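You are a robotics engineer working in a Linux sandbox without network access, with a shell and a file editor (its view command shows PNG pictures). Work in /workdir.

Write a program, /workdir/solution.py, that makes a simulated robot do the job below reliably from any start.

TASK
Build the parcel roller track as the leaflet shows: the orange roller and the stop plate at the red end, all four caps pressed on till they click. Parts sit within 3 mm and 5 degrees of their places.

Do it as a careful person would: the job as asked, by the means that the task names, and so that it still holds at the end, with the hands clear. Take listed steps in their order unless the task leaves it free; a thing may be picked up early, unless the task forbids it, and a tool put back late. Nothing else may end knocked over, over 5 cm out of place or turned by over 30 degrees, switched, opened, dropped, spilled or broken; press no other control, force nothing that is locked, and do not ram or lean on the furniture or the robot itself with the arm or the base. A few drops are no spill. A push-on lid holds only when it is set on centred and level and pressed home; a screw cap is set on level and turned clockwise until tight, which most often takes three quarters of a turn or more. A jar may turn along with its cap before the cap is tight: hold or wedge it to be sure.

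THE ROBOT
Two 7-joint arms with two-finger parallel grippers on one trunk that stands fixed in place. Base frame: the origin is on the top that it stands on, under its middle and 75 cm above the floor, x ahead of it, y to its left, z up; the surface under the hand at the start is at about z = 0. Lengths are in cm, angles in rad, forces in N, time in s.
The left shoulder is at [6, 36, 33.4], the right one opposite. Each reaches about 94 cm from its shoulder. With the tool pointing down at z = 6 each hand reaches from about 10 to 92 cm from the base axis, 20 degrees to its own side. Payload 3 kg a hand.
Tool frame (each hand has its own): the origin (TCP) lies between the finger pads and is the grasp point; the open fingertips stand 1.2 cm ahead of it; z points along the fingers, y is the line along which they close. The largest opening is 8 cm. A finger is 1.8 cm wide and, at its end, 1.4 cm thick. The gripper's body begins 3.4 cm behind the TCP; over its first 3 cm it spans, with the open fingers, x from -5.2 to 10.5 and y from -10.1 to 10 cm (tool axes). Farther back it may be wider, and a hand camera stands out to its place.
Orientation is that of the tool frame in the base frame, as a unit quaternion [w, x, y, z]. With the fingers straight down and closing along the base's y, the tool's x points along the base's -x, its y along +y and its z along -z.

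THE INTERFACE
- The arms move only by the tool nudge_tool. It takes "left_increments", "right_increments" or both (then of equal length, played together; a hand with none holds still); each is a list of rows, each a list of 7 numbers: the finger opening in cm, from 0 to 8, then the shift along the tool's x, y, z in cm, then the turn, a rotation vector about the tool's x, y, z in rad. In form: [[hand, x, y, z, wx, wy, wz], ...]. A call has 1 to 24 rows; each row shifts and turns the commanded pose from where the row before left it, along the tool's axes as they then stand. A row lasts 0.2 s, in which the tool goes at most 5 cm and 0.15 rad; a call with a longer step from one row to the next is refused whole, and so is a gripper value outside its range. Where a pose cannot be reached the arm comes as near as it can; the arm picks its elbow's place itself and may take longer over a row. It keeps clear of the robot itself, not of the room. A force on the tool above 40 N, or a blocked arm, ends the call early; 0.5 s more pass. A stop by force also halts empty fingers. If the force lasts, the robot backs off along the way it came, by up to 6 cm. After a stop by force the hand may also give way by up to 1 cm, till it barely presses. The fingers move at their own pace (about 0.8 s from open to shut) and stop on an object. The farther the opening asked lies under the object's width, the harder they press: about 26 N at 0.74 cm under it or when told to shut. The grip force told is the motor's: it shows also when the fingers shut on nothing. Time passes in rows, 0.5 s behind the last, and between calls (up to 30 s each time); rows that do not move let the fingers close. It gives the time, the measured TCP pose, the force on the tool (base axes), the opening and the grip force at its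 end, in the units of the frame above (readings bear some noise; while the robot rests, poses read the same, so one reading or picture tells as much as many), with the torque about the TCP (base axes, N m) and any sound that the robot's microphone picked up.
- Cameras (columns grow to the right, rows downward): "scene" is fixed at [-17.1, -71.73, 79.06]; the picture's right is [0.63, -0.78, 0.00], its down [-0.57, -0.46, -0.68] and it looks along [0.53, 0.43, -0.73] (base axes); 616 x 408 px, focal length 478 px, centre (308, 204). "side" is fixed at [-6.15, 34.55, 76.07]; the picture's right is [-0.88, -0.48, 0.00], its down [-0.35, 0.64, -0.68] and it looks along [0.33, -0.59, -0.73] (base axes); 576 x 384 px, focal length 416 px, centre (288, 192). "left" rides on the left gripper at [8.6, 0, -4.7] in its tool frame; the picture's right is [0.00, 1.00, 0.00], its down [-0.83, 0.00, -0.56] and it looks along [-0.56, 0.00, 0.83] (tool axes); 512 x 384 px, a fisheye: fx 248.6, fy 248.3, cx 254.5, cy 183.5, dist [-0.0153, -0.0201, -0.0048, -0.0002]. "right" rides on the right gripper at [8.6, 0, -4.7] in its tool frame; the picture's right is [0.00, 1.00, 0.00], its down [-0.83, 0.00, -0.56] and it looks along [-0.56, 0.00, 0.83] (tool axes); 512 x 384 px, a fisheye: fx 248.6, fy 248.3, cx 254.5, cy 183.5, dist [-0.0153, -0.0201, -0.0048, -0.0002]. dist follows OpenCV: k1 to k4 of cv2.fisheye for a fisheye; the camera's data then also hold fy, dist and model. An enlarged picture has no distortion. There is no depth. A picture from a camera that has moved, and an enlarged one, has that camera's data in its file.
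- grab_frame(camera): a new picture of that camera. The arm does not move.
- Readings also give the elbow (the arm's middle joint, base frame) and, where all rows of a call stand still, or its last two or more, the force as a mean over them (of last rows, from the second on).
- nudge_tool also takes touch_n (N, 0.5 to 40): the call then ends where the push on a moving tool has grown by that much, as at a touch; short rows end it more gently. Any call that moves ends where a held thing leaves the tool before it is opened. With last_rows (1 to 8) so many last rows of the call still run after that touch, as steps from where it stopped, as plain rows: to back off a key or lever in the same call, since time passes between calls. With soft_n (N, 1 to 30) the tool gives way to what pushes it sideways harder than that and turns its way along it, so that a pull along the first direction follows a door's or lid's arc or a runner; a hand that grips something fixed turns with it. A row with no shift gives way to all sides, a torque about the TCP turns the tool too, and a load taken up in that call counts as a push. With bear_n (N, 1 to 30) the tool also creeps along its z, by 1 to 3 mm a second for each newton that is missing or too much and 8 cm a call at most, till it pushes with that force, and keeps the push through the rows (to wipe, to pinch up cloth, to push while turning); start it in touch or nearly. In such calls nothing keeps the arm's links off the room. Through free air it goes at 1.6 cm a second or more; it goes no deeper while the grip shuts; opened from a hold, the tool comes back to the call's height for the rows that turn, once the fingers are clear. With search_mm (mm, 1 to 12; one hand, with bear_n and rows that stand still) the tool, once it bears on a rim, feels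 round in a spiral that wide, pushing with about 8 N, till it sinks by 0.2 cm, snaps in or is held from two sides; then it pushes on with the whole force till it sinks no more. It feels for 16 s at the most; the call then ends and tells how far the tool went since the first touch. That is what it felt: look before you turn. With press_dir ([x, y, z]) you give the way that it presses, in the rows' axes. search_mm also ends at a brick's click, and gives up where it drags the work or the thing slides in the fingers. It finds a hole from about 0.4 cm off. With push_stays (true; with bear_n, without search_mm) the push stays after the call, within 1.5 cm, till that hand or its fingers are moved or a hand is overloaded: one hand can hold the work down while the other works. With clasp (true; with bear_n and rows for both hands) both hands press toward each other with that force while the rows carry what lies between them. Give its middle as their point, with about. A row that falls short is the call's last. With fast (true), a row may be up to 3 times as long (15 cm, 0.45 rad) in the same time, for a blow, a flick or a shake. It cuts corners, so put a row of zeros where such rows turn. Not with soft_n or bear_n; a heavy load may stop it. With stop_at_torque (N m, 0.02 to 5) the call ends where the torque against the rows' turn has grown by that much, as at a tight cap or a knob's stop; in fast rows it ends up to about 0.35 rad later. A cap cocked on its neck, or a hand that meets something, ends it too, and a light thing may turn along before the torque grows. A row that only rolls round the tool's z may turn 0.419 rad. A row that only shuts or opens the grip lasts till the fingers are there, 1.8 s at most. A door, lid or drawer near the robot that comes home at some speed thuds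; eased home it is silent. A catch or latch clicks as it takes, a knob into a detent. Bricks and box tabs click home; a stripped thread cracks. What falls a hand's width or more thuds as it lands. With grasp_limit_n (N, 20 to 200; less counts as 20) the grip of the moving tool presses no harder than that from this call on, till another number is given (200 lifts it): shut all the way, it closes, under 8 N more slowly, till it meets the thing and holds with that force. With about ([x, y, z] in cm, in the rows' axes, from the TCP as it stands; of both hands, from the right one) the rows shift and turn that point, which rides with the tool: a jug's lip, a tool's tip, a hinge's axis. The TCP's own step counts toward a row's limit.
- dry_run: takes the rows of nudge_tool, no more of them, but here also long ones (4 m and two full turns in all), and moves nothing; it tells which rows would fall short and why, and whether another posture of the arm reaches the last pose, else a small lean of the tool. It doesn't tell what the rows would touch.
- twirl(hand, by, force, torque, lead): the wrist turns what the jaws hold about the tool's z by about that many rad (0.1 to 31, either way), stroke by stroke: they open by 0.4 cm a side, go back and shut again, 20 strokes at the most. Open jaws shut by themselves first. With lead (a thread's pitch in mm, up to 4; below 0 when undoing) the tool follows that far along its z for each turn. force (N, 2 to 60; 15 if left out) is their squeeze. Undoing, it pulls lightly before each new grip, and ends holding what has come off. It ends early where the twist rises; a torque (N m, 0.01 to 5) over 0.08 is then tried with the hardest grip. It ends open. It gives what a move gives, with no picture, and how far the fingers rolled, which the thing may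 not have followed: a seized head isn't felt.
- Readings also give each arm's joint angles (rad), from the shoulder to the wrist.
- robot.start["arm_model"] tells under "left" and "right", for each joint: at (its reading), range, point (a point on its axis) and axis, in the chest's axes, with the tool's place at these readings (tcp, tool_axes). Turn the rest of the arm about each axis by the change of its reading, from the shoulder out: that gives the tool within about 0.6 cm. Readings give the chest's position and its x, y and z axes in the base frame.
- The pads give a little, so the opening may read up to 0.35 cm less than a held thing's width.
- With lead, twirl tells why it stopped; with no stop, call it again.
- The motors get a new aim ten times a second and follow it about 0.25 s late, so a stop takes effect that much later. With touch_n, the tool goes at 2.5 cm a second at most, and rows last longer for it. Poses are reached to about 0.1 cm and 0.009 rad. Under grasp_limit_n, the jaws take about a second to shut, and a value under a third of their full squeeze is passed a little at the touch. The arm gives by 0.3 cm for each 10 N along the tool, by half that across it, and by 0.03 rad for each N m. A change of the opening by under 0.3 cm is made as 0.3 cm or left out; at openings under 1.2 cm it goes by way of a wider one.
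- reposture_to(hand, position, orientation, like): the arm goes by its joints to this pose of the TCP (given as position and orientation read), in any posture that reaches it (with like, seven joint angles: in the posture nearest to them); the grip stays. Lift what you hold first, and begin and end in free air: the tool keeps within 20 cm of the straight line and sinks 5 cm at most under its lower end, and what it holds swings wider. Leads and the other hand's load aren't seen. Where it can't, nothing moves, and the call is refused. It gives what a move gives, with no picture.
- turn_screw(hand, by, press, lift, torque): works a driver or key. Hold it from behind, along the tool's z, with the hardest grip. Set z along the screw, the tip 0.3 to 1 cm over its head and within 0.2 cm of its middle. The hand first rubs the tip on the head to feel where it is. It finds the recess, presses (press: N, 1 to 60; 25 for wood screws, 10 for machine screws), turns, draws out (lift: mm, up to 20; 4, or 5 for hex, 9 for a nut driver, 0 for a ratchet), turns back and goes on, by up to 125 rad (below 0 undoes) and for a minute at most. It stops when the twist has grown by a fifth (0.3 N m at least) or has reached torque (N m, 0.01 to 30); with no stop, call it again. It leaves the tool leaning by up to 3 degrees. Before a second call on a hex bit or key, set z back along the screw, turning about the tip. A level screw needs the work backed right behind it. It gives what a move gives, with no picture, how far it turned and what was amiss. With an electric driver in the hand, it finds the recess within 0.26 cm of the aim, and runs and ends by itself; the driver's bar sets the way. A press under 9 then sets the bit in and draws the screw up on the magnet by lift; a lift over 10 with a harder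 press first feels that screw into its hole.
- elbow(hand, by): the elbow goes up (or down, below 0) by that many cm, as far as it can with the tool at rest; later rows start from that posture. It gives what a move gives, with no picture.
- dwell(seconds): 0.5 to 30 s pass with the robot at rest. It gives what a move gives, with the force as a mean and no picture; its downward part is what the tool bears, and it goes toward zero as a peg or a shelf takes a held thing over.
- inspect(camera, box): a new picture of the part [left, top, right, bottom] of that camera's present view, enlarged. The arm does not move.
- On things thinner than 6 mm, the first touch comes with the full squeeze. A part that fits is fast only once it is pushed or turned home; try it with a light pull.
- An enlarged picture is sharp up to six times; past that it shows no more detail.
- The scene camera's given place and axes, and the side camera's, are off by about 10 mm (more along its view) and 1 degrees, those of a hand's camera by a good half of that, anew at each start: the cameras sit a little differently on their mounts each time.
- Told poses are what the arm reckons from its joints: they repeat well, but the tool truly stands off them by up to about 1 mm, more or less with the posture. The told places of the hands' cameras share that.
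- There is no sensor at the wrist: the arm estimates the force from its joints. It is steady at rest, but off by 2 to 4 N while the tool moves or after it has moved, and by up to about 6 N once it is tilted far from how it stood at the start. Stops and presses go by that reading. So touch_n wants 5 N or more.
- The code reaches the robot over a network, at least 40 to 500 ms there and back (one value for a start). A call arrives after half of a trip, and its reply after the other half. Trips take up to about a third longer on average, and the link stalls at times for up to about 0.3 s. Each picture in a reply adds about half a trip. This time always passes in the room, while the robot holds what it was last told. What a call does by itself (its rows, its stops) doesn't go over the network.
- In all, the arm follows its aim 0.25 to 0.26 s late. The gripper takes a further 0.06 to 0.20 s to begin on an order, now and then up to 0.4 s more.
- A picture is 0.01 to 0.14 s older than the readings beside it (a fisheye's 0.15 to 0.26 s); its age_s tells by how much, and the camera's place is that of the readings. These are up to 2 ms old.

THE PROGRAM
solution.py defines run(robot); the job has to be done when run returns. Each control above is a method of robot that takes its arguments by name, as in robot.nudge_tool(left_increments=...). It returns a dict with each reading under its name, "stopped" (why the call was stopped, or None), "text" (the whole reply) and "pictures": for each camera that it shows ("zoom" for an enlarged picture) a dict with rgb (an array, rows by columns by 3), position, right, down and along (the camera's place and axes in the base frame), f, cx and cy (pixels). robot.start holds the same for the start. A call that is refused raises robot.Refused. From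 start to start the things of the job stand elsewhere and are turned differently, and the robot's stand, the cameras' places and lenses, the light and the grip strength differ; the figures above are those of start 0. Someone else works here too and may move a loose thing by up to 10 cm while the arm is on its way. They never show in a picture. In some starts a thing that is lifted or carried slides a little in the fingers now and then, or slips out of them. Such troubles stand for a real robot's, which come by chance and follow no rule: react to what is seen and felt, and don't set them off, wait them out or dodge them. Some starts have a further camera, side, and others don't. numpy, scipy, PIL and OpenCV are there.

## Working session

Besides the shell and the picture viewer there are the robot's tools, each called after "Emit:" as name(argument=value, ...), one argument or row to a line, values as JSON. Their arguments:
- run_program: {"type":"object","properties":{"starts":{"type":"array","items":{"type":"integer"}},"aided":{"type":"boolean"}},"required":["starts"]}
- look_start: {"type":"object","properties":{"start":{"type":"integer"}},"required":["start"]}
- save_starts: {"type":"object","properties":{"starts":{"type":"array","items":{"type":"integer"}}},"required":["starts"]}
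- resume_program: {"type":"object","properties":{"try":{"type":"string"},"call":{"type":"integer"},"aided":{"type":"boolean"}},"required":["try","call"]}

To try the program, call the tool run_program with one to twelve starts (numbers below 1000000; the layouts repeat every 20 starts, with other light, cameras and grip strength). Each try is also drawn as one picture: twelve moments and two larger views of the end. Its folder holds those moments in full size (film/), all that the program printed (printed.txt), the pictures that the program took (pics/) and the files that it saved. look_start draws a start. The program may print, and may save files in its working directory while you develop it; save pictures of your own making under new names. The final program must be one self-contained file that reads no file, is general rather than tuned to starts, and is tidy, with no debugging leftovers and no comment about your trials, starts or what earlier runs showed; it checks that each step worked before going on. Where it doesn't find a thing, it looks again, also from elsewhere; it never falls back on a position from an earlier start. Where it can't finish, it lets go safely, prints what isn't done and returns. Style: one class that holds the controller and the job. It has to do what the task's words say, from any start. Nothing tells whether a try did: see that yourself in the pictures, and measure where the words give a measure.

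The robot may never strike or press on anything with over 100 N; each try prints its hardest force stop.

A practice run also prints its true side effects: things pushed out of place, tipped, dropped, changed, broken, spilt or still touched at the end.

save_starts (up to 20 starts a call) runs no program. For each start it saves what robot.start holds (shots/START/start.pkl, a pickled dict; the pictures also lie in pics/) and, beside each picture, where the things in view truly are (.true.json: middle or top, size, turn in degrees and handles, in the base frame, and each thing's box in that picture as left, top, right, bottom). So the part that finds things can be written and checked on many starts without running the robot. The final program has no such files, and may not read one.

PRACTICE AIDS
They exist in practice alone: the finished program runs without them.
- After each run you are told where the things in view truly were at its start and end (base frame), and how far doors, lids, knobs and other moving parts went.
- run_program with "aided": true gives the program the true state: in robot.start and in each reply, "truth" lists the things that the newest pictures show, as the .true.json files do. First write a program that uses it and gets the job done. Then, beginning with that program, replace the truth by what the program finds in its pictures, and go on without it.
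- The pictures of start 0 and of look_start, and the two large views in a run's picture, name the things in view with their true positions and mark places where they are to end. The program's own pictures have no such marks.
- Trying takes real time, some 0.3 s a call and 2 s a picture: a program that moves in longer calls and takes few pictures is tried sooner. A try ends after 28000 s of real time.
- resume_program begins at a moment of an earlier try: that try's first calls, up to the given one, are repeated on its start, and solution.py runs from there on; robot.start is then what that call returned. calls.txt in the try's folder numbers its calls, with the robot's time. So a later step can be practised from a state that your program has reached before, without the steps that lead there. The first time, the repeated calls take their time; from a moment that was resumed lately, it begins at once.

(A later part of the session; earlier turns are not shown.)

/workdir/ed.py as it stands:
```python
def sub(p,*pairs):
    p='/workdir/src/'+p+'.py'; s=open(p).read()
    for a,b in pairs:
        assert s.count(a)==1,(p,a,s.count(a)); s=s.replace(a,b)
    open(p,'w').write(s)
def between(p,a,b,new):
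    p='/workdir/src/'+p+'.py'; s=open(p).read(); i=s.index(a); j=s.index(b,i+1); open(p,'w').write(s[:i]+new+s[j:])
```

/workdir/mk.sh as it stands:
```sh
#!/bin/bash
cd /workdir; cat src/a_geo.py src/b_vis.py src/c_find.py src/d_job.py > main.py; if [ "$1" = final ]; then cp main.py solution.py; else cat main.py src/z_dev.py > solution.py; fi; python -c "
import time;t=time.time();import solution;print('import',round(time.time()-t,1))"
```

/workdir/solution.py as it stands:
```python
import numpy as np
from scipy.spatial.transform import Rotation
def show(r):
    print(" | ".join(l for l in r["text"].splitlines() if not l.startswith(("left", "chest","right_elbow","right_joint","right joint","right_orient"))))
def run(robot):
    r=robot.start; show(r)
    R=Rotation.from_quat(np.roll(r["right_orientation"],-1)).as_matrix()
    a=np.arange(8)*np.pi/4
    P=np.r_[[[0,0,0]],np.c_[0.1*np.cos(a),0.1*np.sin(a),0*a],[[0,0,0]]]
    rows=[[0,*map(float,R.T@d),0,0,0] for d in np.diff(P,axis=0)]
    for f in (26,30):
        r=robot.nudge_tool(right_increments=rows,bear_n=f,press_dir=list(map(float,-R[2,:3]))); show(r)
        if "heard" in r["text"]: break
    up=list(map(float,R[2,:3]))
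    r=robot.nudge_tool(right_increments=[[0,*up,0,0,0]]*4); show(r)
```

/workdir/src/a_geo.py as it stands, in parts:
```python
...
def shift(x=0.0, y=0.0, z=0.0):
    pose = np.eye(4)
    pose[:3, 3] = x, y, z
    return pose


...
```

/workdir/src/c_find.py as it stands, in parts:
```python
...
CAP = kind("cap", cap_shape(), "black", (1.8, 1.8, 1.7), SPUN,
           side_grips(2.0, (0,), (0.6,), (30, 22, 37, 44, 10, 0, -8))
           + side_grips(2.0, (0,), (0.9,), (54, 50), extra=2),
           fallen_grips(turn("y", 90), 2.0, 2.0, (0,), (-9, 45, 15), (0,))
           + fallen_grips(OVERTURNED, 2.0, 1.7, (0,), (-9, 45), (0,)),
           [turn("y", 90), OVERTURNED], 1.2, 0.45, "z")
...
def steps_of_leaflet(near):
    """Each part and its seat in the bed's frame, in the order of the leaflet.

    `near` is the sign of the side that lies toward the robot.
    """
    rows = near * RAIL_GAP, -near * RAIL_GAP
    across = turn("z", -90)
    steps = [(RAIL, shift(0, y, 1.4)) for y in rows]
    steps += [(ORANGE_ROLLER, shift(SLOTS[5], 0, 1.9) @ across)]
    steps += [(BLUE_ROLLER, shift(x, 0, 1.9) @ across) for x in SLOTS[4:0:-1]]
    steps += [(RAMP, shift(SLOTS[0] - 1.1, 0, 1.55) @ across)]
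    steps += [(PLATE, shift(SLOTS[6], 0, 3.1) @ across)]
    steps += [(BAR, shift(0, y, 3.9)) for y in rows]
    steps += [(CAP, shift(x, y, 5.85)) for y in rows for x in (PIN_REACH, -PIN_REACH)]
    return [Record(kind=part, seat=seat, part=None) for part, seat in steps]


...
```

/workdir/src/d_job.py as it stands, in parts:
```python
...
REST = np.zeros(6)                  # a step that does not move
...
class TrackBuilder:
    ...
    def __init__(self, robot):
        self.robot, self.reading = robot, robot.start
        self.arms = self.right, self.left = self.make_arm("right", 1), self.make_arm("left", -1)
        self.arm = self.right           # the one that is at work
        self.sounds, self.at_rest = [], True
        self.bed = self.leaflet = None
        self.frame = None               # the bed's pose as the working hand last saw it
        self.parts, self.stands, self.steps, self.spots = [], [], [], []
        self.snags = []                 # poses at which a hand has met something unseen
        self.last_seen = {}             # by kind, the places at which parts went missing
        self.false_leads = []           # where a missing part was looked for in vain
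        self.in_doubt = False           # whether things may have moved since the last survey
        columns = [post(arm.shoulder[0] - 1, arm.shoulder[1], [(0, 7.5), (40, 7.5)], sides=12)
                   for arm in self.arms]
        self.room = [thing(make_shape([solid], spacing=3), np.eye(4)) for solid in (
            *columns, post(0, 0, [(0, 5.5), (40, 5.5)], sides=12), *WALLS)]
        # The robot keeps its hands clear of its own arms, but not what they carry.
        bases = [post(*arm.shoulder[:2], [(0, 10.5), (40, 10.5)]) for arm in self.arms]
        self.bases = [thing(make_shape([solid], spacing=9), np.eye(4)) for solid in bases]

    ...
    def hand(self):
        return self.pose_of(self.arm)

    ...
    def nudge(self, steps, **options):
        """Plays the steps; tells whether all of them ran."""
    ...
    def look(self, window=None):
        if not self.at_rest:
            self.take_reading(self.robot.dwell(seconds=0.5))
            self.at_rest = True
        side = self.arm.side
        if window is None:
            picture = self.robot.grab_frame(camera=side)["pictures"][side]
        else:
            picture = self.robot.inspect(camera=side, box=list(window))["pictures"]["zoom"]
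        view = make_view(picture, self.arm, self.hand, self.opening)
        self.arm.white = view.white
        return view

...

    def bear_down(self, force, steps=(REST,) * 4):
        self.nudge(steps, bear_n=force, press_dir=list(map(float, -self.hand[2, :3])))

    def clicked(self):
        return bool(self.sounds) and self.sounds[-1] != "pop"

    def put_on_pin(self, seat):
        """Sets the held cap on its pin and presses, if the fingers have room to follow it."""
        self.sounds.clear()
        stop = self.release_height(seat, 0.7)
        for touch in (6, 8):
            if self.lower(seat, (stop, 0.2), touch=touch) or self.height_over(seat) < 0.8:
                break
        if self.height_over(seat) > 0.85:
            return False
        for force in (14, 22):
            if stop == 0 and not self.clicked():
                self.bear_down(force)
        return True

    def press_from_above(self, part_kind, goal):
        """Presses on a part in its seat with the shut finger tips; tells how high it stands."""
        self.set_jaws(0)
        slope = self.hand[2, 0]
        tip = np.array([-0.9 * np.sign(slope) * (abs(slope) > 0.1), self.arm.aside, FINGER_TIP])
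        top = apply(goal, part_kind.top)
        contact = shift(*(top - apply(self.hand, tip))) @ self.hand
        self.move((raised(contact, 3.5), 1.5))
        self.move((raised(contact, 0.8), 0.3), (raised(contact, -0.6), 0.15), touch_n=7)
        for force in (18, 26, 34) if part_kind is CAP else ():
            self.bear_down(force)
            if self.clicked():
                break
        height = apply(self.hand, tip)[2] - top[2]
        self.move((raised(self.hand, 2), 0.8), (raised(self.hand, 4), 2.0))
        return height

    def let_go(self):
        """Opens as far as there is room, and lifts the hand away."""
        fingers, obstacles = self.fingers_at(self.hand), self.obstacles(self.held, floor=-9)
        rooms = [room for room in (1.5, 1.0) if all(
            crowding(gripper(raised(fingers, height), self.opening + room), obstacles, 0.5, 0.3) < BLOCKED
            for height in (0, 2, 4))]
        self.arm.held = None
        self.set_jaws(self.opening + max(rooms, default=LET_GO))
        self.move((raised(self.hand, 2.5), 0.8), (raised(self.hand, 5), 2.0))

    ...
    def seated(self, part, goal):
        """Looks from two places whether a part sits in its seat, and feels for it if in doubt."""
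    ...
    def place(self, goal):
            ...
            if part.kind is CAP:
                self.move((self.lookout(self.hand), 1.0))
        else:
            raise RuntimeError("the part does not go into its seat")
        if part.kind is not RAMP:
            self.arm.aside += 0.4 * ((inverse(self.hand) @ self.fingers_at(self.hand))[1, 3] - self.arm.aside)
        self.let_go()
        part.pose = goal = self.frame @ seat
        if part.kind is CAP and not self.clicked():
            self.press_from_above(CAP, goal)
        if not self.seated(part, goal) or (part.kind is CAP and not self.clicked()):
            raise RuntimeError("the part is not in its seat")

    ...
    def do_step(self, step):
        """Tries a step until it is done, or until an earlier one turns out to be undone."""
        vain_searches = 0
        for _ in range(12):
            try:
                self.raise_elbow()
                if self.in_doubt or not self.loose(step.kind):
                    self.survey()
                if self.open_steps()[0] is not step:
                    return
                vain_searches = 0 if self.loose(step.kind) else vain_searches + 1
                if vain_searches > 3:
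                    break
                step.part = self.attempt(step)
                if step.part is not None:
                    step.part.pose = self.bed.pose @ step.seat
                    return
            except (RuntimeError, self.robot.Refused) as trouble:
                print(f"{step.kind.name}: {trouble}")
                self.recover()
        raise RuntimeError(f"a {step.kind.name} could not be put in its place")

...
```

```bash
cd /workdir && grep -n "FINGER_TIP =\|PAD_MIDDLE =\|PIN_REACH\|^CAP\b" -A0 src/*.py | cut -c1-200; grep -n "^CAP = " -B8 -A14 src/c_find.py; grep -n "^def gripper" -B14 -A14 src/a_geo.py
cat > probe2.py <<'EOF'
import numpy as np
from scipy.spatial.transform import Rotation
def show(r):
    print(" | ".join(l[:70] for l in r["text"].splitlines() if not l.startswith(("left", "chest","right_elbow","right_joint","right joint","right_orient","right_open","right_grip","right_torq","clock","stops"))))
def caps(robot):
    robot.dwell(seconds=0.5)
    g=robot.grab_frame(camera="right")
    T=g.get("truth"); T=T['things'] if isinstance(T,dict) else T
    print([(t['centre'],t.get('tilt')) for t in T if 'cap' in t['name'] and t['centre'][0]>25 and t['centre'][1]>-20])
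def run(robot):
    r=robot.start; show(r)
    R=Rotation.from_quat(np.roll(r["right_orientation"],-1)).as_matrix()
    def go(d,n,**k):
        r=robot.nudge_tool(right_increments=[[0,*map(float,R.T@np.array(d)/n),0,0,0]]*n+[[0]*7],**k); show(r); return r
    go((0,0,1.5),3); caps(robot)
    go((0,-0.25,0),1)
    go((0,0,-1.4),10,touch_n=7); caps(robot)
    for f in (18,22,26,30):
        r=robot.nudge_tool(right_increments=[[0]*7]*4,bear_n=f,press_dir=list(map(float,-R[2,:3]))); show(r); caps(robot)
        if "heard" in r["text"]: break
    go((0,0,4),4)
EOF
cp probe2.py solution.py
```

```text
src/a_geo.py:202:PIN_REACH = 13.4        # from the middle of a rail to each hole
--
src/a_geo.py:209:def holes(z, radius, xs=(-PIN_REACH, PIN_REACH)):
--
src/a_geo.py:218:    for x, y in product((-PIN_REACH, PIN_REACH), (-RAIL_GAP, RAIL_GAP)):
--
src/c_find.py:12:PAD_MIDDLE = 0.3        # ahead of the TCP
src/c_find.py:13:FINGER_TIP = 1.2
--
src/c_find.py:123:CAP = kind("cap", cap_shape(), "black", (1.8, 1.8, 1.7), SPUN,
--
src/c_find.py:146:    steps += [(CAP, shift(x, y, 5.85)) for y in rows for x in (PIN_REACH, -PIN_REACH)]
115-PLATE = kind("stop plate", plate_shape(), "red", (10, 0.7, 6.2), END_FOR_END,
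116-             side_grips(0.6, (0, 1, 2, 3), (2.3, 2.6), (28, 33, 22), (0, 4, -4, 8, -8)),
117-             fallen_grips(ON_SIDE, 6.2, 0.6, (2, 3.6), (0, 10), (0,)),
118-             [ON_SIDE], 2.8, stand=stand_shape(3.4, 0.45, 1.2, -3.3), lift=0.2)
119-RAMP = kind("ramp", ramp_shape(), "green", (10, 4.2, 3.1), SAME, ramp_grips(0.6),
120-            ramp_grips(1.1) + fallen_grips(turn("x", -90), 3.1, 4.2, (2, 3.6), (20, 0), (0,))
121-            + fallen_grips(OVERTURNED, 4.2, 3.1, (2, 3.6), (20, 0), (0, 10, -10, 20, -20), 1.1),
122-            [turn("x", -90), turn("x", 148)], 2.8, 2.4, top=(0, 0.7))
123:CAP = kind("cap", cap_shape(), "black", (1.8, 1.8, 1.7), SPUN,
124-           side_grips(2.0, (0,), (0.6,), (30, 22, 37, 44, 10, 0, -8))
125-           + side_grips(2.0, (0,), (0.9,), (54, 50), extra=2),
126-           fallen_grips(turn("y", 90), 2.0, 2.0, (0,), (-9, 45, 15), (0,))
127-           + fallen_grips(OVERTURNED, 2.0, 1.7, (0,), (-9, 45), (0,)),
128-           [turn("y", 90), OVERTURNED], 1.2, 0.45, "z")
129-KINDS = PLATE, RAMP, BAR, RAIL, BLUE_ROLLER, ORANGE_ROLLER, CAP
130-LONG = RAIL, BAR
131-
132-
133-def steps_of_leaflet(near):
134-    """Each part and its seat in the bed's frame, in the order of the leaflet.
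135-
136-    `near` is the sign of the side that lies toward the robot.
137-    """
314-
315-def hidden(eye, points, things, grow):
316-    """Which points lie behind the things, each grown by a margin."""
317-    result = np.zeros(len(points), bool)
318-    for item in things:
319-        back = inverse(item.pose)
320-        starts = apply(back, points)
321-        rays = apply(back, eye) - starts
322-        near = np.flatnonzero(crosses(item.shape.bounds, starts, rays, grow))
323-        for solid in item.shape.pieces if len(near) else ():
324-            result[near] |= crosses(solid, starts[near], rays[near], grow)
325-    return result
326-
327-
328:def gripper(hand, opening):
329-    return [thing(finger_shape(round(opening, 1)), hand), thing(PALM, hand)]
330-
331-
332-def whole_hand(hand, opening):
333-    return gripper(hand, opening) + [thing(WRIST, hand)]
334-
335-
336-def clearance(first, second, enough):
337-    """The distance between two things, or `enough` if it is more than that."""
338-    apart = np.linalg.norm(apply(first.pose, first.shape.middle) - apply(second.pose, second.shape.middle))
339-    least = enough
340-    if apart < first.shape.radius + second.shape.radius + enough:
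341-        for a, b in ((first, second), (second, first)):
342-            points = apply(inverse(b.pose) @ a.pose, a.shape.probes)
```

Emit:
resume_program(
  try="062_start87",
  call=778,
  aided=true,
)

```text
start 87: the program ran to its end; ended at 1291 s after 20 calls; force stops 0; side effects: none; picture: runs/065_start87/film.png
truly, at the start (base frame, cm): slotted rail middle [29.8, -4.0, 2.0], turned 0.0 degrees; yellow guide bar middle [29.8, 6.4, 1.7], turned 0.0 degrees; slotted rail middle [29.8, 1.2, 2.0], turned 0.0 degrees; yellow guide bar middle [29.8, 11.6, 1.7], turned 0.0 degrees; blue roller middle [22.4, -45.6, 2.1], turned -90.0 degrees; blue roller middle [22.4, -58.6, 2.1], turned -90.0 degrees; blue roller middle [37.2, -45.6, 2.1], turned -90.0 degrees; blue roller middle [37.2, -52.1, 2.1], turned -90.0 degrees; orange brake roller middle [22.4, -52.1, 2.1], turned -90.0 degrees; red stop plate middle [40.3, -13.5, 3.9], turned 0.0 degrees; green ramp middle [41.6, -27.9, 2.2], turned 6.0 degrees; push cap middle [37.5, -9.7, 1.5], turned 93.0 degrees; push cap middle [36.0, -19.3, 1.5], turned -54.0 degrees; push cap middle [34.8, -32.5, 1.5], turned -90.0 degrees; push cap middle [34.8, -38.0, 1.5], turned -90.0 degrees; track leaflet middle [55.2, -24.0, 13.3], turned -90.0 degrees
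truly, at the end (base frame, cm): slotted rail middle [17.8, -24.0, 2.8], turned -90.0 degrees; yellow guide bar middle [17.8, -24.0, 5.3], turned 90.0 degrees; slotted rail middle [29.5, -24.0, 2.8], turned -90.0 degrees; yellow guide bar middle [29.5, -24.0, 5.3], turned -90.0 degrees; blue roller middle [23.6, -15.4, 3.3], turned -90.0 degrees; blue roller middle [23.6, -19.8, 3.3], turned -90.0 degrees; blue roller middle [23.7, -28.4, 3.3], turned -90.0 degrees; blue roller middle [23.6, -24.1, 3.3], turned -90.0 degrees; orange brake roller middle [23.6, -32.7, 3.3], turned -90.0 degrees; red stop plate middle [23.7, -35.6, 4.5], turned -90.0 degrees; green ramp middle [23.7, -11.3, 3.0], turned -90.0 degrees; push cap middle [29.5, -37.4, 7.3], turned 63.0 degrees; push cap middle [29.5, -10.6, 7.3], turned 7.0 degrees; push cap middle [17.9, -10.6, 7.3], turned -11.0 degrees; push cap middle [17.9, -37.4, 7.3], turned -47.0 degrees; track bed middle [23.7, -24.0, 4.1], turned -90.0 degrees
right_position: [29.6, -10.39, 9.65] | right_contact_force: [-5.0, -2.8, 26.5] | right_mean force: [-4.35, -2.2, 25.16]
right_position: [29.56, -10.51, 10.43] | right_contact_force: [-0.2, 0.7, -0.6] | heard: snap
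[([29.4, -10.6, 7.3], 0)]
right_position: [29.56, -10.78, 10.43] | right_contact_force: [-1.0, 1.9, 0.9]
right_position: [29.56, -10.8, 9.64] | right_contact_force: [-0.7, 0.2, 3.8] | stopped in row 8 (right hand): the force on the tool changed by as muc
[([29.4, -10.6, 7.3], 0)]
right_position: [29.57, -10.8, 9.63] | right_contact_force: [-3.4, -3.7, 17.5] | right_mean force: [-3.22, -3.3, 16.29]
[([29.4, -10.6, 7.3], 0)]
right_position: [29.57, -10.79, 9.62] | right_contact_force: [-4.4, -5.1, 21.8] | right_mean force: [-4.35, -5.06, 21.95]
[([29.4, -10.6, 7.3], 0)]
right_position: [29.58, -10.78, 9.62] | right_contact_force: [-5.0, -6.1, 25.4] | right_mean force: [-5.11, -6.16, 25.71]
[([29.5, -10.6, 7.3], 0)]
right_position: [29.59, -10.77, 9.62] | right_contact_force: [-5.8, -7.2, 29.0] | right_mean force: [-5.91, -7.35, 29.78]
[([29.5, -10.6, 7.3], 0)]
right_position: [29.53, -10.78, 12.89] | right_contact_force: [-0.6, 0.4, -0.3]
```

```bash
cd /workdir && python - <<'EOF'
s=open('probe2.py').read()
i=s.index("    go((0,0,1.5),3)"); j=s.index("    for f in")
s=s[:i]+"    caps(robot)\n"+s[j:]
s=s.replace("press_dir=list(map(float,-R[2,:3]))","press_dir=list(map(float,-R[2,:3]*(1,1,2)))").replace("(18,22,26,30)","(18,25,30)")
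open('probe2.py','w').write(s)
EOF
cp probe2.py solution.py
```

```text
(no output)
```

Emit:
resume_program(
  try="062_start87",
  call=776,
  aided=true,
)

```text
start 87: the program ran to its end; ended at 1273 s after 6 calls; force stops 0; side effects: none; picture: runs/066_start87/film.png
truly, at the start (base frame, cm): slotted rail middle [29.8, -4.0, 2.0], turned 0.0 degrees; yellow guide bar middle [29.8, 6.4, 1.7], turned 0.0 degrees; slotted rail middle [29.8, 1.2, 2.0], turned 0.0 degrees; yellow guide bar middle [29.8, 11.6, 1.7], turned 0.0 degrees; blue roller middle [22.4, -45.6, 2.1], turned -90.0 degrees; blue roller middle [22.4, -58.6, 2.1], turned -90.0 degrees; blue roller middle [37.2, -45.6, 2.1], turned -90.0 degrees; blue roller middle [37.2, -52.1, 2.1], turned -90.0 degrees; orange brake roller middle [22.4, -52.1, 2.1], turned -90.0 degrees; red stop plate middle [40.3, -13.5, 3.9], turned 0.0 degrees; green ramp middle [41.6, -27.9, 2.2], turned 6.0 degrees; push cap middle [37.5, -9.7, 1.5], turned 93.0 degrees; push cap middle [36.0, -19.3, 1.5], turned -54.0 degrees; push cap middle [34.8, -32.5, 1.5], turned -90.0 degrees; push cap middle [34.8, -38.0, 1.5], turned -90.0 degrees; track leaflet middle [55.2, -24.0, 13.3], turned -90.0 degrees
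truly, at the end (base frame, cm): slotted rail middle [17.8, -24.1, 2.8], turned -90.0 degrees; yellow guide bar middle [17.8, -24.0, 5.3], turned 90.0 degrees; slotted rail middle [29.5, -24.1, 2.8], turned -90.0 degrees; yellow guide bar middle [29.5, -24.0, 5.3], turned -90.0 degrees; blue roller middle [23.6, -15.5, 3.3], turned -90.0 degrees; blue roller middle [23.6, -19.8, 3.3], turned -90.0 degrees; blue roller middle [23.6, -28.4, 3.3], turned -90.0 degrees; blue roller middle [23.6, -24.1, 3.3], turned -90.0 degrees; orange brake roller middle [23.6, -32.7, 3.3], turned -90.0 degrees; red stop plate middle [23.7, -35.7, 4.5], turned -90.0 degrees; green ramp middle [23.7, -11.4, 3.0], turned -90.0 degrees; push cap middle [29.4, -37.4, 7.3], turned 63.0 degrees; push cap middle [29.4, -10.6, 7.3], turned 11.0 degrees; push cap middle [17.8, -10.6, 7.3], turned -11.0 degrees; push cap middle [17.8, -37.4, 7.3], turned -47.0 degrees; track bed middle [23.6, -24.0, 4.1], turned -90.0 degrees
right_position: [29.57, -10.51, 9.77] | right_contact_force: [0.7, 1.5, 3.3] | stopped in row 16 (right hand): the force on the tool changed by as mu
[([29.5, -10.6, 7.4], 0)]
right_position: [29.58, -10.49, 9.65] | right_contact_force: [-2.0, 0.8, 19.2] | right_mean force: [-1.37, 1.68, 15.44] | heard: snap
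[([29.4, -10.6, 7.3], 0)]
right_position: [29.53, -10.66, 13.19] | right_contact_force: [-0.5, 0.0, -0.6]
```

```bash
cd /workdir && python - <<'EOF'
from ed import *
sub('c_find',("Record(kind=part, seat=seat, part=None) for","Record(kind=part, seat=seat, part=None, sounds=[]) for"))
sub('d_job',
("""        self.sounds, self.at_rest = [], True
""","""        self.at_rest = True
        self.sounds = []                # what was heard during the present step
"""),
("""    def bear_down(self, force, steps=(REST,) * 4):
        self.nudge(steps, bear_n=force, press_dir=list(map(float, -self.hand[2, :3])))
""","""    def bear_down(self, force, steps=(REST,) * 4):
        \"\"\"Presses straight down, allowing for the arm, which gives twice as much along the tool.\"\"\"
        self.nudge(steps, bear_n=force, press_dir=list(map(float, -self.hand[2, :3] * (1, 1, 2))))
"""),
("""        for force in (18, 26, 34) if part_kind is CAP else ():
            self.bear_down(force)
            if self.clicked():
                break
""","""        for force in (18, 25, 30):
            if part_kind is CAP and not self.clicked():
                self.bear_down(force)
"""),
("""    def let_go(self):
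""","""    def click_on(self, goal):
        \"\"\"Presses a cap till it clicks; it must be level for that, so several places are tried.\"\"\"
        for ahead in (0, 0.3, -0.3):
            if not self.clicked():
                self.press_from_above(CAP, shift(*ahead * self.hand[:2, 0]) @ goal)
        return self.clicked()

    def let_go(self):
"""),
("""        if part.kind is CAP and not self.clicked():
            self.press_from_above(CAP, goal)
        if not self.seated(part, goal) or (part.kind is CAP and not self.clicked()):
""","""        if part.kind is CAP and not self.click_on(goal):
            raise RuntimeError("the part does not click")
        if not self.seated(part, goal):
"""),
("""                self.sounds.clear()
                self.frame = self.bed.pose
                return abs(self.press_from_above(part.kind, goal)) < 0.3
""","""                fast = part.kind is not CAP or self.click_on(goal)
                return fast and abs(self.press_from_above(part.kind, goal)) < 0.3
"""),
("""        vain_searches = 0
        for _ in range(12):""","""        self.sounds, vain_searches = step.sounds, 0
        for _ in range(12):"""))
EOF
grep -n "self.frame" src/d_job.py | cut -c1-140; ./mk.sh
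```

```text
92:        self.frame = None               # the bed's pose as the working hand last saw it
861:        return self.frame @ shift(z=height) @ seat @ inverse(self.arm.grip)
866:        return apply(inverse(self.frame) @ self.held.pose, ends)[:, 2] - apply(seat, ends)[:, 2]
885:            off = misfit(self.held.kind, self.held.pose, self.frame @ shift(z=height) @ seat)
1023:            self.frame = self.locate_track(views, guides)
1041:        part.pose = goal = self.frame @ seat
1063:        part, self.frame = self.held, np.eye(4)
import 0.8
```

Emit:
run_program(
  starts=[87,93],
)

```text
start 87: the program ran to its end; ended at 875 s after 625 calls; force stops 0; side effects: none; picture: runs/067_start87/film.png
truly, at the start (base frame, cm): slotted rail middle [29.8, -4.0, 2.0], turned 0.0 degrees; yellow guide bar middle [29.8, 6.4, 1.7], turned 0.0 degrees; slotted rail middle [29.8, 1.2, 2.0], turned 0.0 degrees; yellow guide bar middle [29.8, 11.6, 1.7], turned 0.0 degrees; blue roller middle [22.4, -45.6, 2.1], turned -90.0 degrees; blue roller middle [22.4, -58.6, 2.1], turned -90.0 degrees; blue roller middle [37.2, -45.6, 2.1], turned -90.0 degrees; blue roller middle [37.2, -52.1, 2.1], turned -90.0 degrees; orange brake roller middle [22.4, -52.1, 2.1], turned -90.0 degrees; red stop plate middle [40.3, -13.5, 3.9], turned 0.0 degrees; green ramp middle [41.6, -27.9, 2.2], turned 6.0 degrees; push cap middle [37.5, -9.7, 1.5], turned 93.0 degrees; push cap middle [36.0, -19.3, 1.5], turned -54.0 degrees; push cap middle [34.8, -32.5, 1.5], turned -90.0 degrees; push cap middle [34.8, -38.0, 1.5], turned -90.0 degrees; track leaflet middle [55.2, -24.0, 13.3], turned -90.0 degrees
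truly, at the end (base frame, cm): slotted rail middle [17.8, -24.1, 2.8], turned -90.0 degrees; yellow guide bar middle [17.8, -24.0, 5.3], turned 90.0 degrees; slotted rail middle [29.5, -24.0, 2.8], turned -90.0 degrees; yellow guide bar middle [29.5, -24.0, 5.3], turned -90.0 degrees; blue roller middle [23.7, -15.4, 3.3], turned -90.0 degrees; blue roller middle [23.8, -19.8, 3.3], turned -90.0 degrees; blue roller middle [23.7, -28.4, 3.3], turned -90.0 degrees; blue roller middle [23.6, -24.1, 3.3], turned -90.0 degrees; orange brake roller middle [23.6, -32.7, 3.3], turned -90.0 degrees; red stop plate middle [23.5, -35.6, 4.5], turned -90.0 degrees; green ramp middle [23.6, -11.4, 3.0], turned -90.0 degrees; push cap middle [29.5, -37.4, 7.3], turned 63.0 degrees; push cap middle [17.9, -10.6, 7.3], turned 16.0 degrees; push cap middle [29.5, -10.6, 7.3], turned -14.0 degrees; push cap middle [17.9, -37.4, 7.3], turned -50.0 degrees; washcloth middle [23.0, -79.8, 2.2], its own corners [[21.9, -84.6, 0.3], [29.1, -75.8, 0.3], [19.6, -77.7, 3.9], [13.7, -86.8, 0.3]], 28% lying open
done 15 /15

start 93: the program ran to its end; ended at 852 s after 624 calls; force stops 0; side effects: none; picture: runs/067_start93/film.png
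truly, at the start (base frame, cm): slotted rail middle [29.8, -4.0, 2.0], turned 0.0 degrees; yellow guide bar middle [29.8, 6.4, 1.7], turned 0.0 degrees; slotted rail middle [29.8, 1.2, 2.0], turned 0.0 degrees; yellow guide bar middle [29.6, 14.4, 1.7], turned 172.0 degrees; blue roller middle [22.4, -45.6, 2.1], turned -90.0 degrees; blue roller middle [22.4, -58.6, 2.1], turned -90.0 degrees; blue roller middle [37.2, -45.6, 2.1], turned -90.0 degrees; blue roller middle [37.2, -52.1, 2.1], turned -90.0 degrees; orange brake roller middle [22.4, -52.1, 2.1], turned -90.0 degrees; red stop plate middle [40.3, -13.5, 3.9], turned 0.0 degrees; green ramp middle [39.2, -33.0, 2.2], turned 0.0 degrees; push cap middle [34.8, -10.0, 1.5], turned -90.0 degrees; push cap middle [34.2, -17.0, 1.5], turned 171.0 degrees; push cap middle [33.7, -34.5, 1.5], turned 75.0 degrees; push cap middle [34.8, -38.0, 1.5], turned -90.0 degrees; track leaflet middle [55.2, -24.0, 13.3], turned -90.0 degrees
truly, at the end (base frame, cm): slotted rail middle [17.7, -24.1, 2.8], turned -90.0 degrees; yellow guide bar middle [29.5, -24.1, 5.3], turned -90.0 degrees; slotted rail middle [29.4, -24.1, 2.8], turned -90.0 degrees; yellow guide bar middle [17.8, -23.9, 5.3], turned 90.0 degrees; blue roller middle [23.7, -15.5, 3.3], turned -90.0 degrees; blue roller middle [23.7, -19.8, 3.3], turned -90.0 degrees; blue roller middle [23.6, -24.1, 3.3], turned -90.0 degrees; blue roller middle [23.6, -28.4, 3.3], turned -90.0 degrees; orange brake roller middle [23.6, -32.7, 3.3], turned -90.0 degrees; red stop plate middle [23.6, -35.7, 4.5], turned -90.0 degrees; green ramp middle [23.5, -11.4, 3.0], turned -90.0 degrees; push cap middle [17.8, -37.4, 7.3], turned 171.0 degrees; push cap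 middle [17.8, -10.6, 7.3], turned -109.0 degrees; push cap middle [29.4, -10.6, 7.3], turned 155.0 degrees; push cap middle [29.4, -37.4, 7.3], turned -90.0 degrees; washcloth middle [23.0, -79.8, 2.2], its own corners [[21.9, -84.6, 0.3], [29.1, -75.8, 0.3], [19.6, -77.7, 3.9], [13.7, -86.8, 0.3]], 28% lying open
done 15 /15 pick #522 the part is no longer where it was 0.58/17; pick #555 the part is no longer where it was 0.59/23;
```

```bash
cd /workdir && for s in 87 93; do echo == $s; grep -E "snap|put_on_pin|press_from|^!!|forget|find_fallen" runs/067_start$s/log.txt | cut -c1-170; done; grep "^set_up" runs/067_start93/log.txt | tr ';' '\n' | grep cap
```

```text
== 87
forget push_aside ramp[41.60 -27.75 2.11] y-84.6 t0.0 0.91/302 
find_fallen ramp True ramp[37.89 -28.04 2.11] y-85.2 t0.0 (7.5s)
put_on_pin True h0.43 [] 
  #513 713s R[18.18 -37.44 9.58][-10 50 -0] F[2 -1 17] op0.00 J[0.2 -0.1 -0.3 3.0 -0.0 1.1 0.0] heard: snap
press_from_above h0.03 ['snap'] 
  #539 754s R[17.82 -10.27 8.10][90 30 0] F[-1 -1 22] op1.89 J[0.8 0.1 0.4 2.7 -0.3 0.8 -0.1] heard: snap
put_on_pin True h0.04 ['snap'] 
  #567 797s R[29.62 -37.48 8.01][-40 30 0] F[-4 -2 23] op1.89 J[0.1 -0.0 -0.3 2.9 0.4 0.8 0.2] heard: snap
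put_on_pin True h0.02 ['snap'] 
put_on_pin False h0.96 [] 
  #603 847s R[29.44 -10.30 8.05][90 30 0] F[-4 -1 23] op1.89 J[0.6 0.2 0.3 2.6 -0.5 0.9 -0.2] heard: snap
put_on_pin True h0.08 ['snap'] 
== 93
put_on_pin True h0.50 [] 
  #455 611s R[18.21 -37.46 9.55][-10 54 -0] F[-2 -3 17] op0.00 J[-0.9 0.0 0.7 2.9 0.0 1.1 0.0] heard: snap
press_from_above h0.03 ['snap'] 
  #480 648s R[17.81 -10.44 8.03][90 30 0] F[-3 -1 14] op1.87 J[-0.0 0.2 1.2 2.7 -0.5 0.9 0.1] heard: snap
put_on_pin True h0.05 ['snap'] 
  #509 690s R[29.53 -37.51 8.05][-40 30 -1] F[-1 -4 -2] op1.93 J[-0.8 -0.0 0.6 2.9 0.4 0.8 0.2] heard: snap stopped in row 10 (right hand): TOUCH
put_on_pin True h0.06 ['snap'] 
!! pick #522 the part is no longer where it was 0.58/17
forget attempt cap[33.63 -34.48 1.41] y-0.0 t0.0 0.58/17 
find_fallen cap True cap[33.64 -34.44 1.49] y-174.7 t1.4 (8.0s)
!! pick #555 the part is no longer where it was 0.59/23
forget attempt cap[33.64 -34.44 1.49] y-174.7 t1.4 0.59/23 
find_fallen cap True cap[33.66 -34.44 1.49] y9.3 t1.2 (8.1s)
  #602 825s R[29.44 -10.48 8.01][90 31 0] F[-4 0 20] op1.87 J[0.2 0.3 0.7 2.6 -0.6 1.0 -0.1] heard: snap
put_on_pin True h-0.06 ['snap'] 
 cap[33.63 -34.48 1.41] y-0.0 t0.0
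 cap[34.18 -16.95 1.41] y-0.3 t0.0
 cap[34.79 -9.93 1.41] y-0.3 t0.0
 cap[34.72 -37.99 1.41] y-0.0 t0.0 (13.8s)
```

View /workdir/runs/062_start93/film.png

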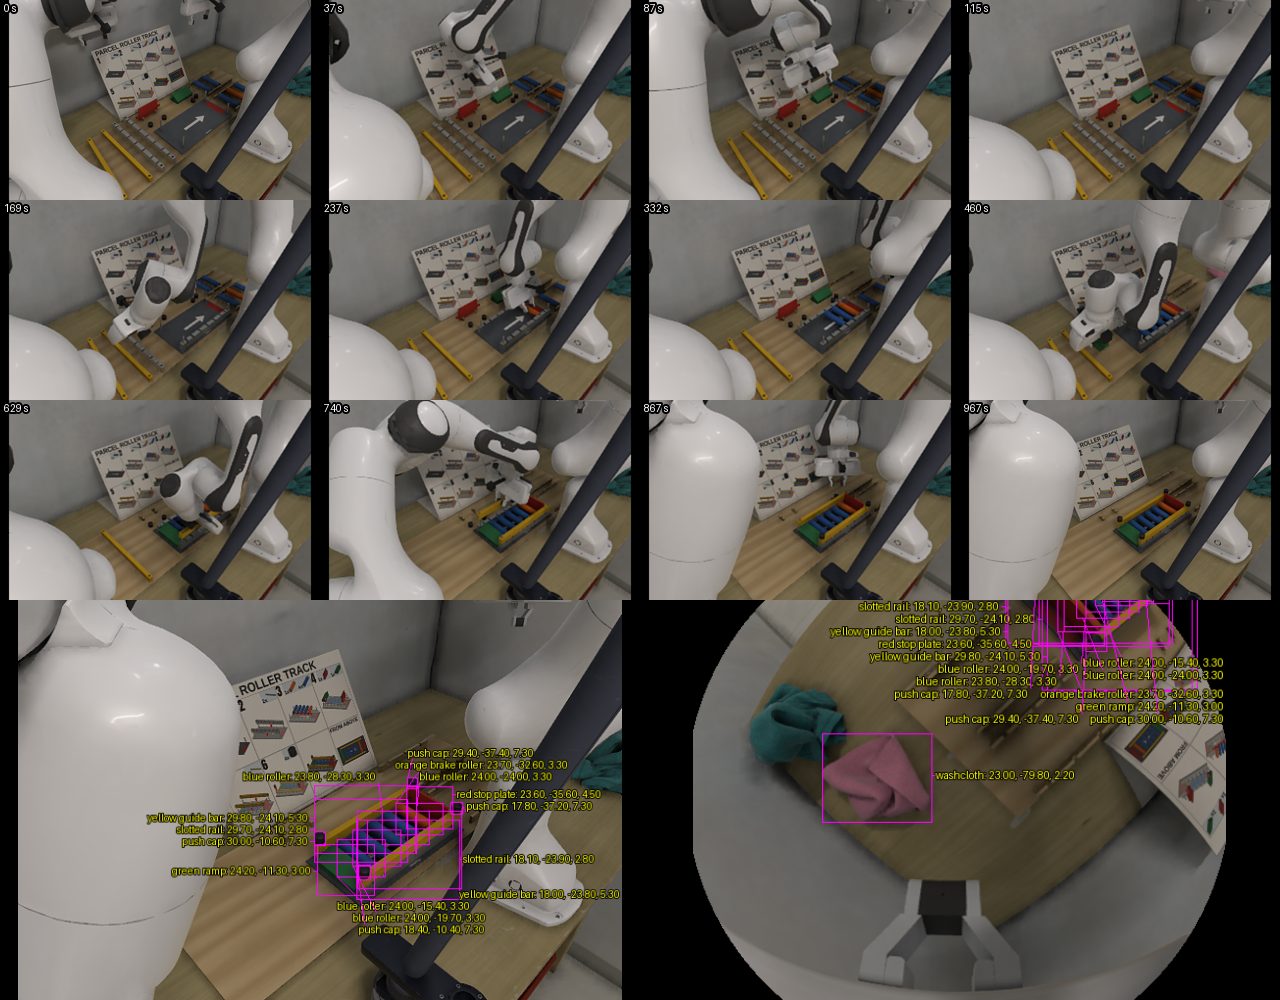

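```bash
cd /workdir && cat ob.py | head -60; cat mont.py; ls runs/067_start93/pics | sed -n '1,3p'; ls runs/067_start93/pics | wc -l; grep -n "def fit_along" -A22 src/*.py | cut -d- -f3- ; grep -n "^def fit(" -B60 -A50 src/b_vis.py | cut -d- -f2-; grep -E "^pick|^!! pick|workable" runs/067_start93/log.txt | tail -12 | cut -c1-220
```

```text
import pickle,sys,glob,os,time
exec(open('/workdir/vt.py').read().replace("open('/workdir/src/c_find.py').read())","open('/workdir/src/c_find.py').read()+open('/workdir/src/d_job.py').read())"))
class Fake:
    Refused=KeyError
    def __init__(s,k=0): s.start=pickle.load(open(f'/workdir/shots/{k}/start.pkl','rb'))
def builder(s):
    b=TrackBuilder(Fake()); b.arm.mount=s['mount']; b.arm.white=s['white']; bed=s['bed']; b.bed=thing(BED.shape,bed)
    b.steps=steps_of_leaflet(-1)
    b.stands=[thing(KN[k].stand,p) for k,p in s.get('stands',[])]; b.leaflet=thing(LEAFLET_ROOM,s['leaflet']); b.parts=sthings(s)[1:]
    for p in b.parts:
        if p.state=='placed': min([t for t in b.steps if t.kind is p.kind],key=lambda t:np.linalg.norm(place_of(bed@t.seat)-place_of(p.pose))).part=p
    return b
def margin(h):
    a=h[:3,2]; t=place_of(h)-21*a-np.array([6,-36,33.4]); l=t@a; s=np.linalg.norm(t-l*a); return np.hypot(s-8.8,l)-21.3
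def ps(T): return '%s%s'%(np.round(place_of(T),1),np.round(Rotation.from_matrix((T@turn('y',180))[:3,:3]).as_euler('ZYX',degrees=True)))
import sys,json,cv2,numpy as np
run=sys.argv[1]; ims=[]
import glob
for n in sys.argv[2:]:
    f=glob.glob(f'runs/{run}/pics/{int(n):03d}_*.png')[0]; im=cv2.imread(f); j=json.load(open(f[:-3]+'json'))
    im=np.uint8((im/255.)**.7*255); k=min(420/im.shape[1],420/im.shape[0]); im=cv2.resize(im,None,fx=k,fy=k,interpolation=cv2.INTER_AREA)
    c=np.zeros((420,420,3),np.uint8); c[:im.shape[0],:im.shape[1]]=im
    cv2.putText(c,f"{n} {j['position']}",(4,14),0,.45,(0,255,255),1); ims.append(c)
while len(ims)%3: ims.append(ims[0]*0)
cv2.imwrite('v/a.png',np.vstack([np.hstack(ims[i:i+3]) for i in range(0,len(ims),3)]))
000_left.json
000_left.png
000_right.json
320
src/c_find.py:329:def fit_along(views, part, others, spread):
    """Fits a part also from other places along its length, where its sides look the same."""
    reach = int(0.35 * part.kind.block[0])
    fits = [fit(views, [thing(part.shape, part.pose @ shift(x))], others, spread)
            for x in sorted(range(-reach, reach + 1), key=abs)]
    return max(fits, key=lambda found: found.support + found.lengthwise + 0.12 * (found is fits[0]))


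def best_views(views, point, count):
    """The views that show a point from nearest."""
    showing = [view for view in views if in_picture(view, project(view, [point]), 15)[0]]
    return sorted(showing, key=lambda view: np.linalg.norm(place_of(view.pose) - point))[:count]
    normals = np.c_[-run[:, 1], run[:, 0]] / (np.linalg.norm(run, axis=1, keepdims=True) + 1e-9)
    pull = np.einsum("ni,nij->nj", normals, slopes)
    side = np.where((pull * outward[keep]).sum(axis=1) < 0, -1, 1)[:, None]
    sheen = 0.3 * np.linalg.norm(pull, axis=1) * ~sharp[keep]   # round rims mirror what is near
    return Record(points=points, pixels=pixels, normals=normals * side, pull=pull * side,
                  colours=colours[keep], outline=outline[keep], mark=mark[keep],
                  crosswise=np.abs(tangents[keep] @ body[0].pose[:3, 0]) < 0.7,
                  inset=np.maximum(2.5, sheen))


def edge_candidates(view, edges, reach, count=4):
    """The likeliest edges along each sample's normal: their offsets (px) and weights."""
    def sample(distances):
        line = edges.pixels[:, None] + distances[..., None] * edges.normals[:, None]
        aside = 1.2 * edges.normals[:, None, ::-1] * [-1, 1]
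        return sum(colours_at(view, line + k * aside) for k in (-1, 0, 1)) / 3

    steps = np.arange(-np.ceil(reach) - 3, np.ceil(reach) + 3.1, 0.5)
    profile, inside = sample(steps), sample(steps[6:-6] - edges.inset[:, None])
    contrast = np.linalg.norm(profile[:, 4:] - profile[:, :-4], axis=2)
    before, here, after = contrast[:, 3:-5], contrast[:, 4:-4], contrast[:, 5:-3]
    weights = here ** 2 / (here ** 2 + (5 + 0.06 * profile[:, 6:-6].mean(axis=2)) ** 2)
    weights *= (here > before) & (here >= after) & (weights > 0.15)
    for colour in set(edges.colours) - {""}:
        rows = edges.colours == colour
        weights[rows] *= 0.15 + 0.85 * likeness(inside[rows], colour, view.white)
    offsets = steps[6:-6] + 0.25 * (before - after) / np.minimum(before - 2 * here + after, -1e-6)
    best = np.argsort(-weights, axis=1)[:, :count]
    weights = np.take_along_axis(weights, best, 1)
    return np.take_along_axis(offsets, best, 1) * (weights > 0), weights


def consensus(rates, offsets, weights, prior, starts, blurs):
    """Climbs from each start to the step that most edges agree on; returns the best one."""
    def agreement(steps, blur):
        misses = offsets - (steps @ rates.T)[:, :, None]
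        return weights * np.exp(-0.5 * (misses / blur) ** 2)

    def merit(steps, blur):
        votes = np.log(agreement(steps, blur).max(axis=2) + 0.15).sum(axis=1)
        return votes - ((steps - prior) ** 2).sum(axis=1)

    steps = starts[np.argsort(-merit(starts, blurs[0]))[:24]]
    for blur in blurs:
        agree = agreement(steps, blur)
        total = (agree.sum(axis=2) + 0.15) * max(1.0, blur) ** 2
        normal = (rates.T * (agree.sum(axis=2) / total)[:, None]) @ rates + np.eye(len(prior))
        right = ((agree * offsets).sum(axis=2) / total) @ rates + prior
        steps = np.linalg.solve(normal, right[:, :, None])[:, :, 0]
    best = np.argmax(merit(steps, blurs[-1]))
    return steps[best], agreement(steps[best:best + 1], blurs[-1])[0]


def doubled(points, pixels, normals):
    """Which samples were matched to the same bit of an edge as a far one of the same model."""
    apart = pixels[:, None] - pixels
    same = (np.linalg.norm(apart, axis=2) < 5) & (np.abs((apart * normals[:, None]).sum(axis=2)) < 1.5)
    return (same & (np.linalg.norm(points[:, None] - points, axis=2) > 1)).any(axis=1)


176:def fit(views, body, others, spread, frame=None):
    """Moves a rigid group of things so that its edges meet those in the views.

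    `spread` tells how uncertain the pose is, as shifts and turns in the axes of `frame`
    (by default the base axes at the first thing). The result holds the correcting motion,
    the first thing's new pose, the matches, and the share of edges that were found: of all
    outlines (`support`), and of the edges that tell its place along its length (`lengthwise`).
    """
    frame = shift(*place_of(body[0].pose)) if frame is None else frame
    scale = np.r_[spread, 0.25]                 # the last one: outlines seem grown by blur (px)
    random = np.random.default_rng(0)
    state = np.zeros(7)
    result = Record(move=np.eye(4), pose=body[0].pose, support=0.0, lengthwise=0.0, merit=0)
    for wide in (1.0, 0.3, 0.0):
        moved = [thing(item.shape, result.move @ item.pose) for item in body]
        pivot = apply(result.move, place_of(frame))
        found = []
        for view in views:
            edges = visible_edges(view, moved, others)
            if len(edges.points) < 8:
                continue
            rates = np.c_[edges.pull @ frame[:3, :3],
                          np.cross(edges.points - pivot, edges.pull) @ frame[:3, :3],
                          edges.outline] * scale
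            reach = min(2.2 * wide * np.percentile(np.linalg.norm(rates, axis=1), 90), 40) + 3
            offsets, weights = edge_candidates(view, edges, reach)
            offsets -= (edges.outline * state[6] * scale[6])[:, None]
            found.append(Record(view=view, edges=edges, rates=rates, offsets=offsets,
                                weights=weights, reach=reach))
        if not found:
            return result
        rates, offsets, weights = (np.vstack([getattr(f, key) for f in found])
                                   for key in ("rates", "offsets", "weights"))
        starts = wide * random.normal(size=(int(400 * wide) + 1, 7))
        starts[0] = 0
        first = max(1.2, np.mean([f.reach for f in found]) / 6)
        blurs = np.r_[np.geomspace(first, 1.0, 8), 0.8, 0.8]
        step, agree = consensus(rates, offsets, weights, -state, starts, blurs)
        state += step
        matched = apply(inverse(result.pose), np.vstack([f.edges.points for f in found]))
        result.move = frame @ motion(state[:6] * scale[:6]) @ inverse(frame)
        result.pose = result.move @ body[0].pose
    outline = np.concatenate([f.edges.outline for f in found])
    offset = np.take_along_axis(offsets, agree.argmax(axis=1)[:, None], 1) + \
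        (outline * state[6] * scale[6])[:, None]
    normals = np.vstack([f.edges.normals for f in found])
    good = agree.max(axis=1) > 0.15
    pixels = np.vstack([f.edges.pixels for f in found]) + offset * normals
    result.matches = Record(points=matched[good], pixels=pixels[good], normals=normals[good])
    result.support = good[outline].mean() if outline.any() else 0.0
    source = np.concatenate([np.full(len(f.rates), k) for k, f in enumerate(found)])
workable_plan right cap[34.79 -9.93 1.41] y-0.3 t0.0 cost 7.4 take[34.79 -9.69 2.48][90 54 -0] put[17.91 -37.33 8.78][-10 54 -0] hold[0.24 0.00 1.08][0 54 0] (7.7s)
pick True   
workable_plan right cap[34.18 -16.95 1.41] y-0.3 t0.0 cost 2.4 take[34.33 -16.92 2.27][10 30 0] put[17.73 -10.33 8.05][90 30 0] hold[0.15 0.00 0.86][0 30 0] (5.2s)
pick True   
workable_plan right cap[34.72 -37.99 1.41] y-0.0 t0.0 cost 3.6 take[34.84 -38.09 2.27][-40 30 0] put[29.48 -37.41 8.08][-40 30 -0] hold[0.15 0.00 0.86][0 30 0] (2.4s)
pick True   
workable_plan right cap[33.63 -34.48 1.41] y-0.0 t0.0 cost 2.9 take[33.81 -34.48 2.25][-0 37 0] put[29.43 -10.33 8.00][90 37 0] hold[0.18 0.00 0.84][0 37 0] (2.3s)
!! pick #522 the part is no longer where it was 0.58/17
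workable_plan right cap[33.64 -34.44 1.49] y-174.7 t1.4 cost 2.6 take[33.81 -34.42 2.34][5 31 0] put[29.43 -10.36 8.02][90 30 0] hold[0.15 0.00 0.86][0 30 0] (2.7s)
!! pick #555 the part is no longer where it was 0.59/23
workable_plan right cap[33.66 -34.44 1.49] y9.3 t1.2 cost 2.5 take[33.83 -34.41 2.35][9 31 -0] put[29.43 -10.36 8.02][90 30 0] hold[0.15 0.00 0.86][0 30 0] (2.5s)
pick True   
```

```bash
cd /workdir && cat vt.py | cut -c1-220; grep -c "^pick True" runs/067_start93/log.txt
```

```text
import pickle,glob,os,sys,time
exec(open('/workdir/src/a_geo.py').read()+open('/workdir/src/b_vis.py').read()+open('/workdir/src/c_find.py').read())
np.set_printoptions(precision=3,suppress=True,linewidth=200)
def ld(run,n,mount=np.eye(4),white=None,op=8):
    p=pickle.load(open(f'/workdir/runs/{run}/{n}.pkl','rb')); H=np.eye(4); H[:3,3],H[:3,:3]=p['right_pose']
    return make_view(p,H,op,mount,white)
def tr(run,n): return pickle.load(open(f'/workdir/runs/{run}/{n}.truth','rb'))
def show(view,bodies,others=(),sc=1,col=(255,0,255),gam=.7):
    im=cv2.resize(np.clip((view.rgb/255)**gam*255,0,255).astype(np.uint8),None,fx=sc,fy=sc,interpolation=cv2.INTER_CUBIC)
    for b in bodies:
        e=visible_edges(view,[b],[o for o in others if o is not b],5000)
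        for u,v in (e.pixels+.5)*sc-.5: im[int(round(v)),int(round(u))]=col
    return im
def save(name,ims,cols):
    h=max(i.shape[0] for i in ims);w=max(i.shape[1] for i in ims); M=np.zeros((h*((len(ims)+cols-1)//cols),w*cols,3),np.uint8)
    for k,i in enumerate(ims): M[k//cols*h:k//cols*h+i.shape[0],k%cols*w:k%cols*w+i.shape[1]]=i
    cv2.imwrite('/workdir/v/'+name+'.png',M[:,:,::-1])
RUNS=['012_start%d'%i for i in (2,3,4,5,7,8,9,10,11,12)]+['011_start1']
BP=shift(23.6,-24,1.4)@turn('z',-90)
import json
from PIL import Image
def lp(n,run='015_start0'):
    p=json.load(open(f'/workdir/runs/{run}/pics/{n}.json')); p['rgb']=np.array(Image.open(f'/workdir/runs/{run}/pics/{n}.png').convert('RGB')); return p
KN={k.name:k for k in (RAIL,BAR,BLUE_ROLLER,ORANGE_ROLLER,PLATE,RAMP,CAP)}
def snaps(run):
    S=pickle.load(open(f'/workdir/runs/{run}/snap.pkl','rb')); F=sorted(f for f in glob.glob(f'/workdir/runs/{run}/pics/*.png') if '/000_' not in f)
    F.sort(key=lambda f:int(os.path.basename(f).split('_')[0]))
    assert 0<=len(F)-len(S)<=1,(len(F),len(S))
    for s,f in zip(S,F): s['file']=f
    return {s['n']:s for s in S}
def sv(s,mount=None):
    p=dict(s['pic']); p['rgb']=np.array(Image.open(s['file']).convert('RGB')); return make_view(p,Record(mount=s['mount'] if mount is None else mount,white=s['white'],offset=s.get('offset',np.eye(4))),s['hand'],s['openin
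def sthings(s):
    T=[thing(KN[k].shape,p,kind=KN[k],state=st,stray=False) for k,p,st in s['parts']]
    return [thing(BED.shape,s['bed'],kind=BED,state='bed')]+T
15
```

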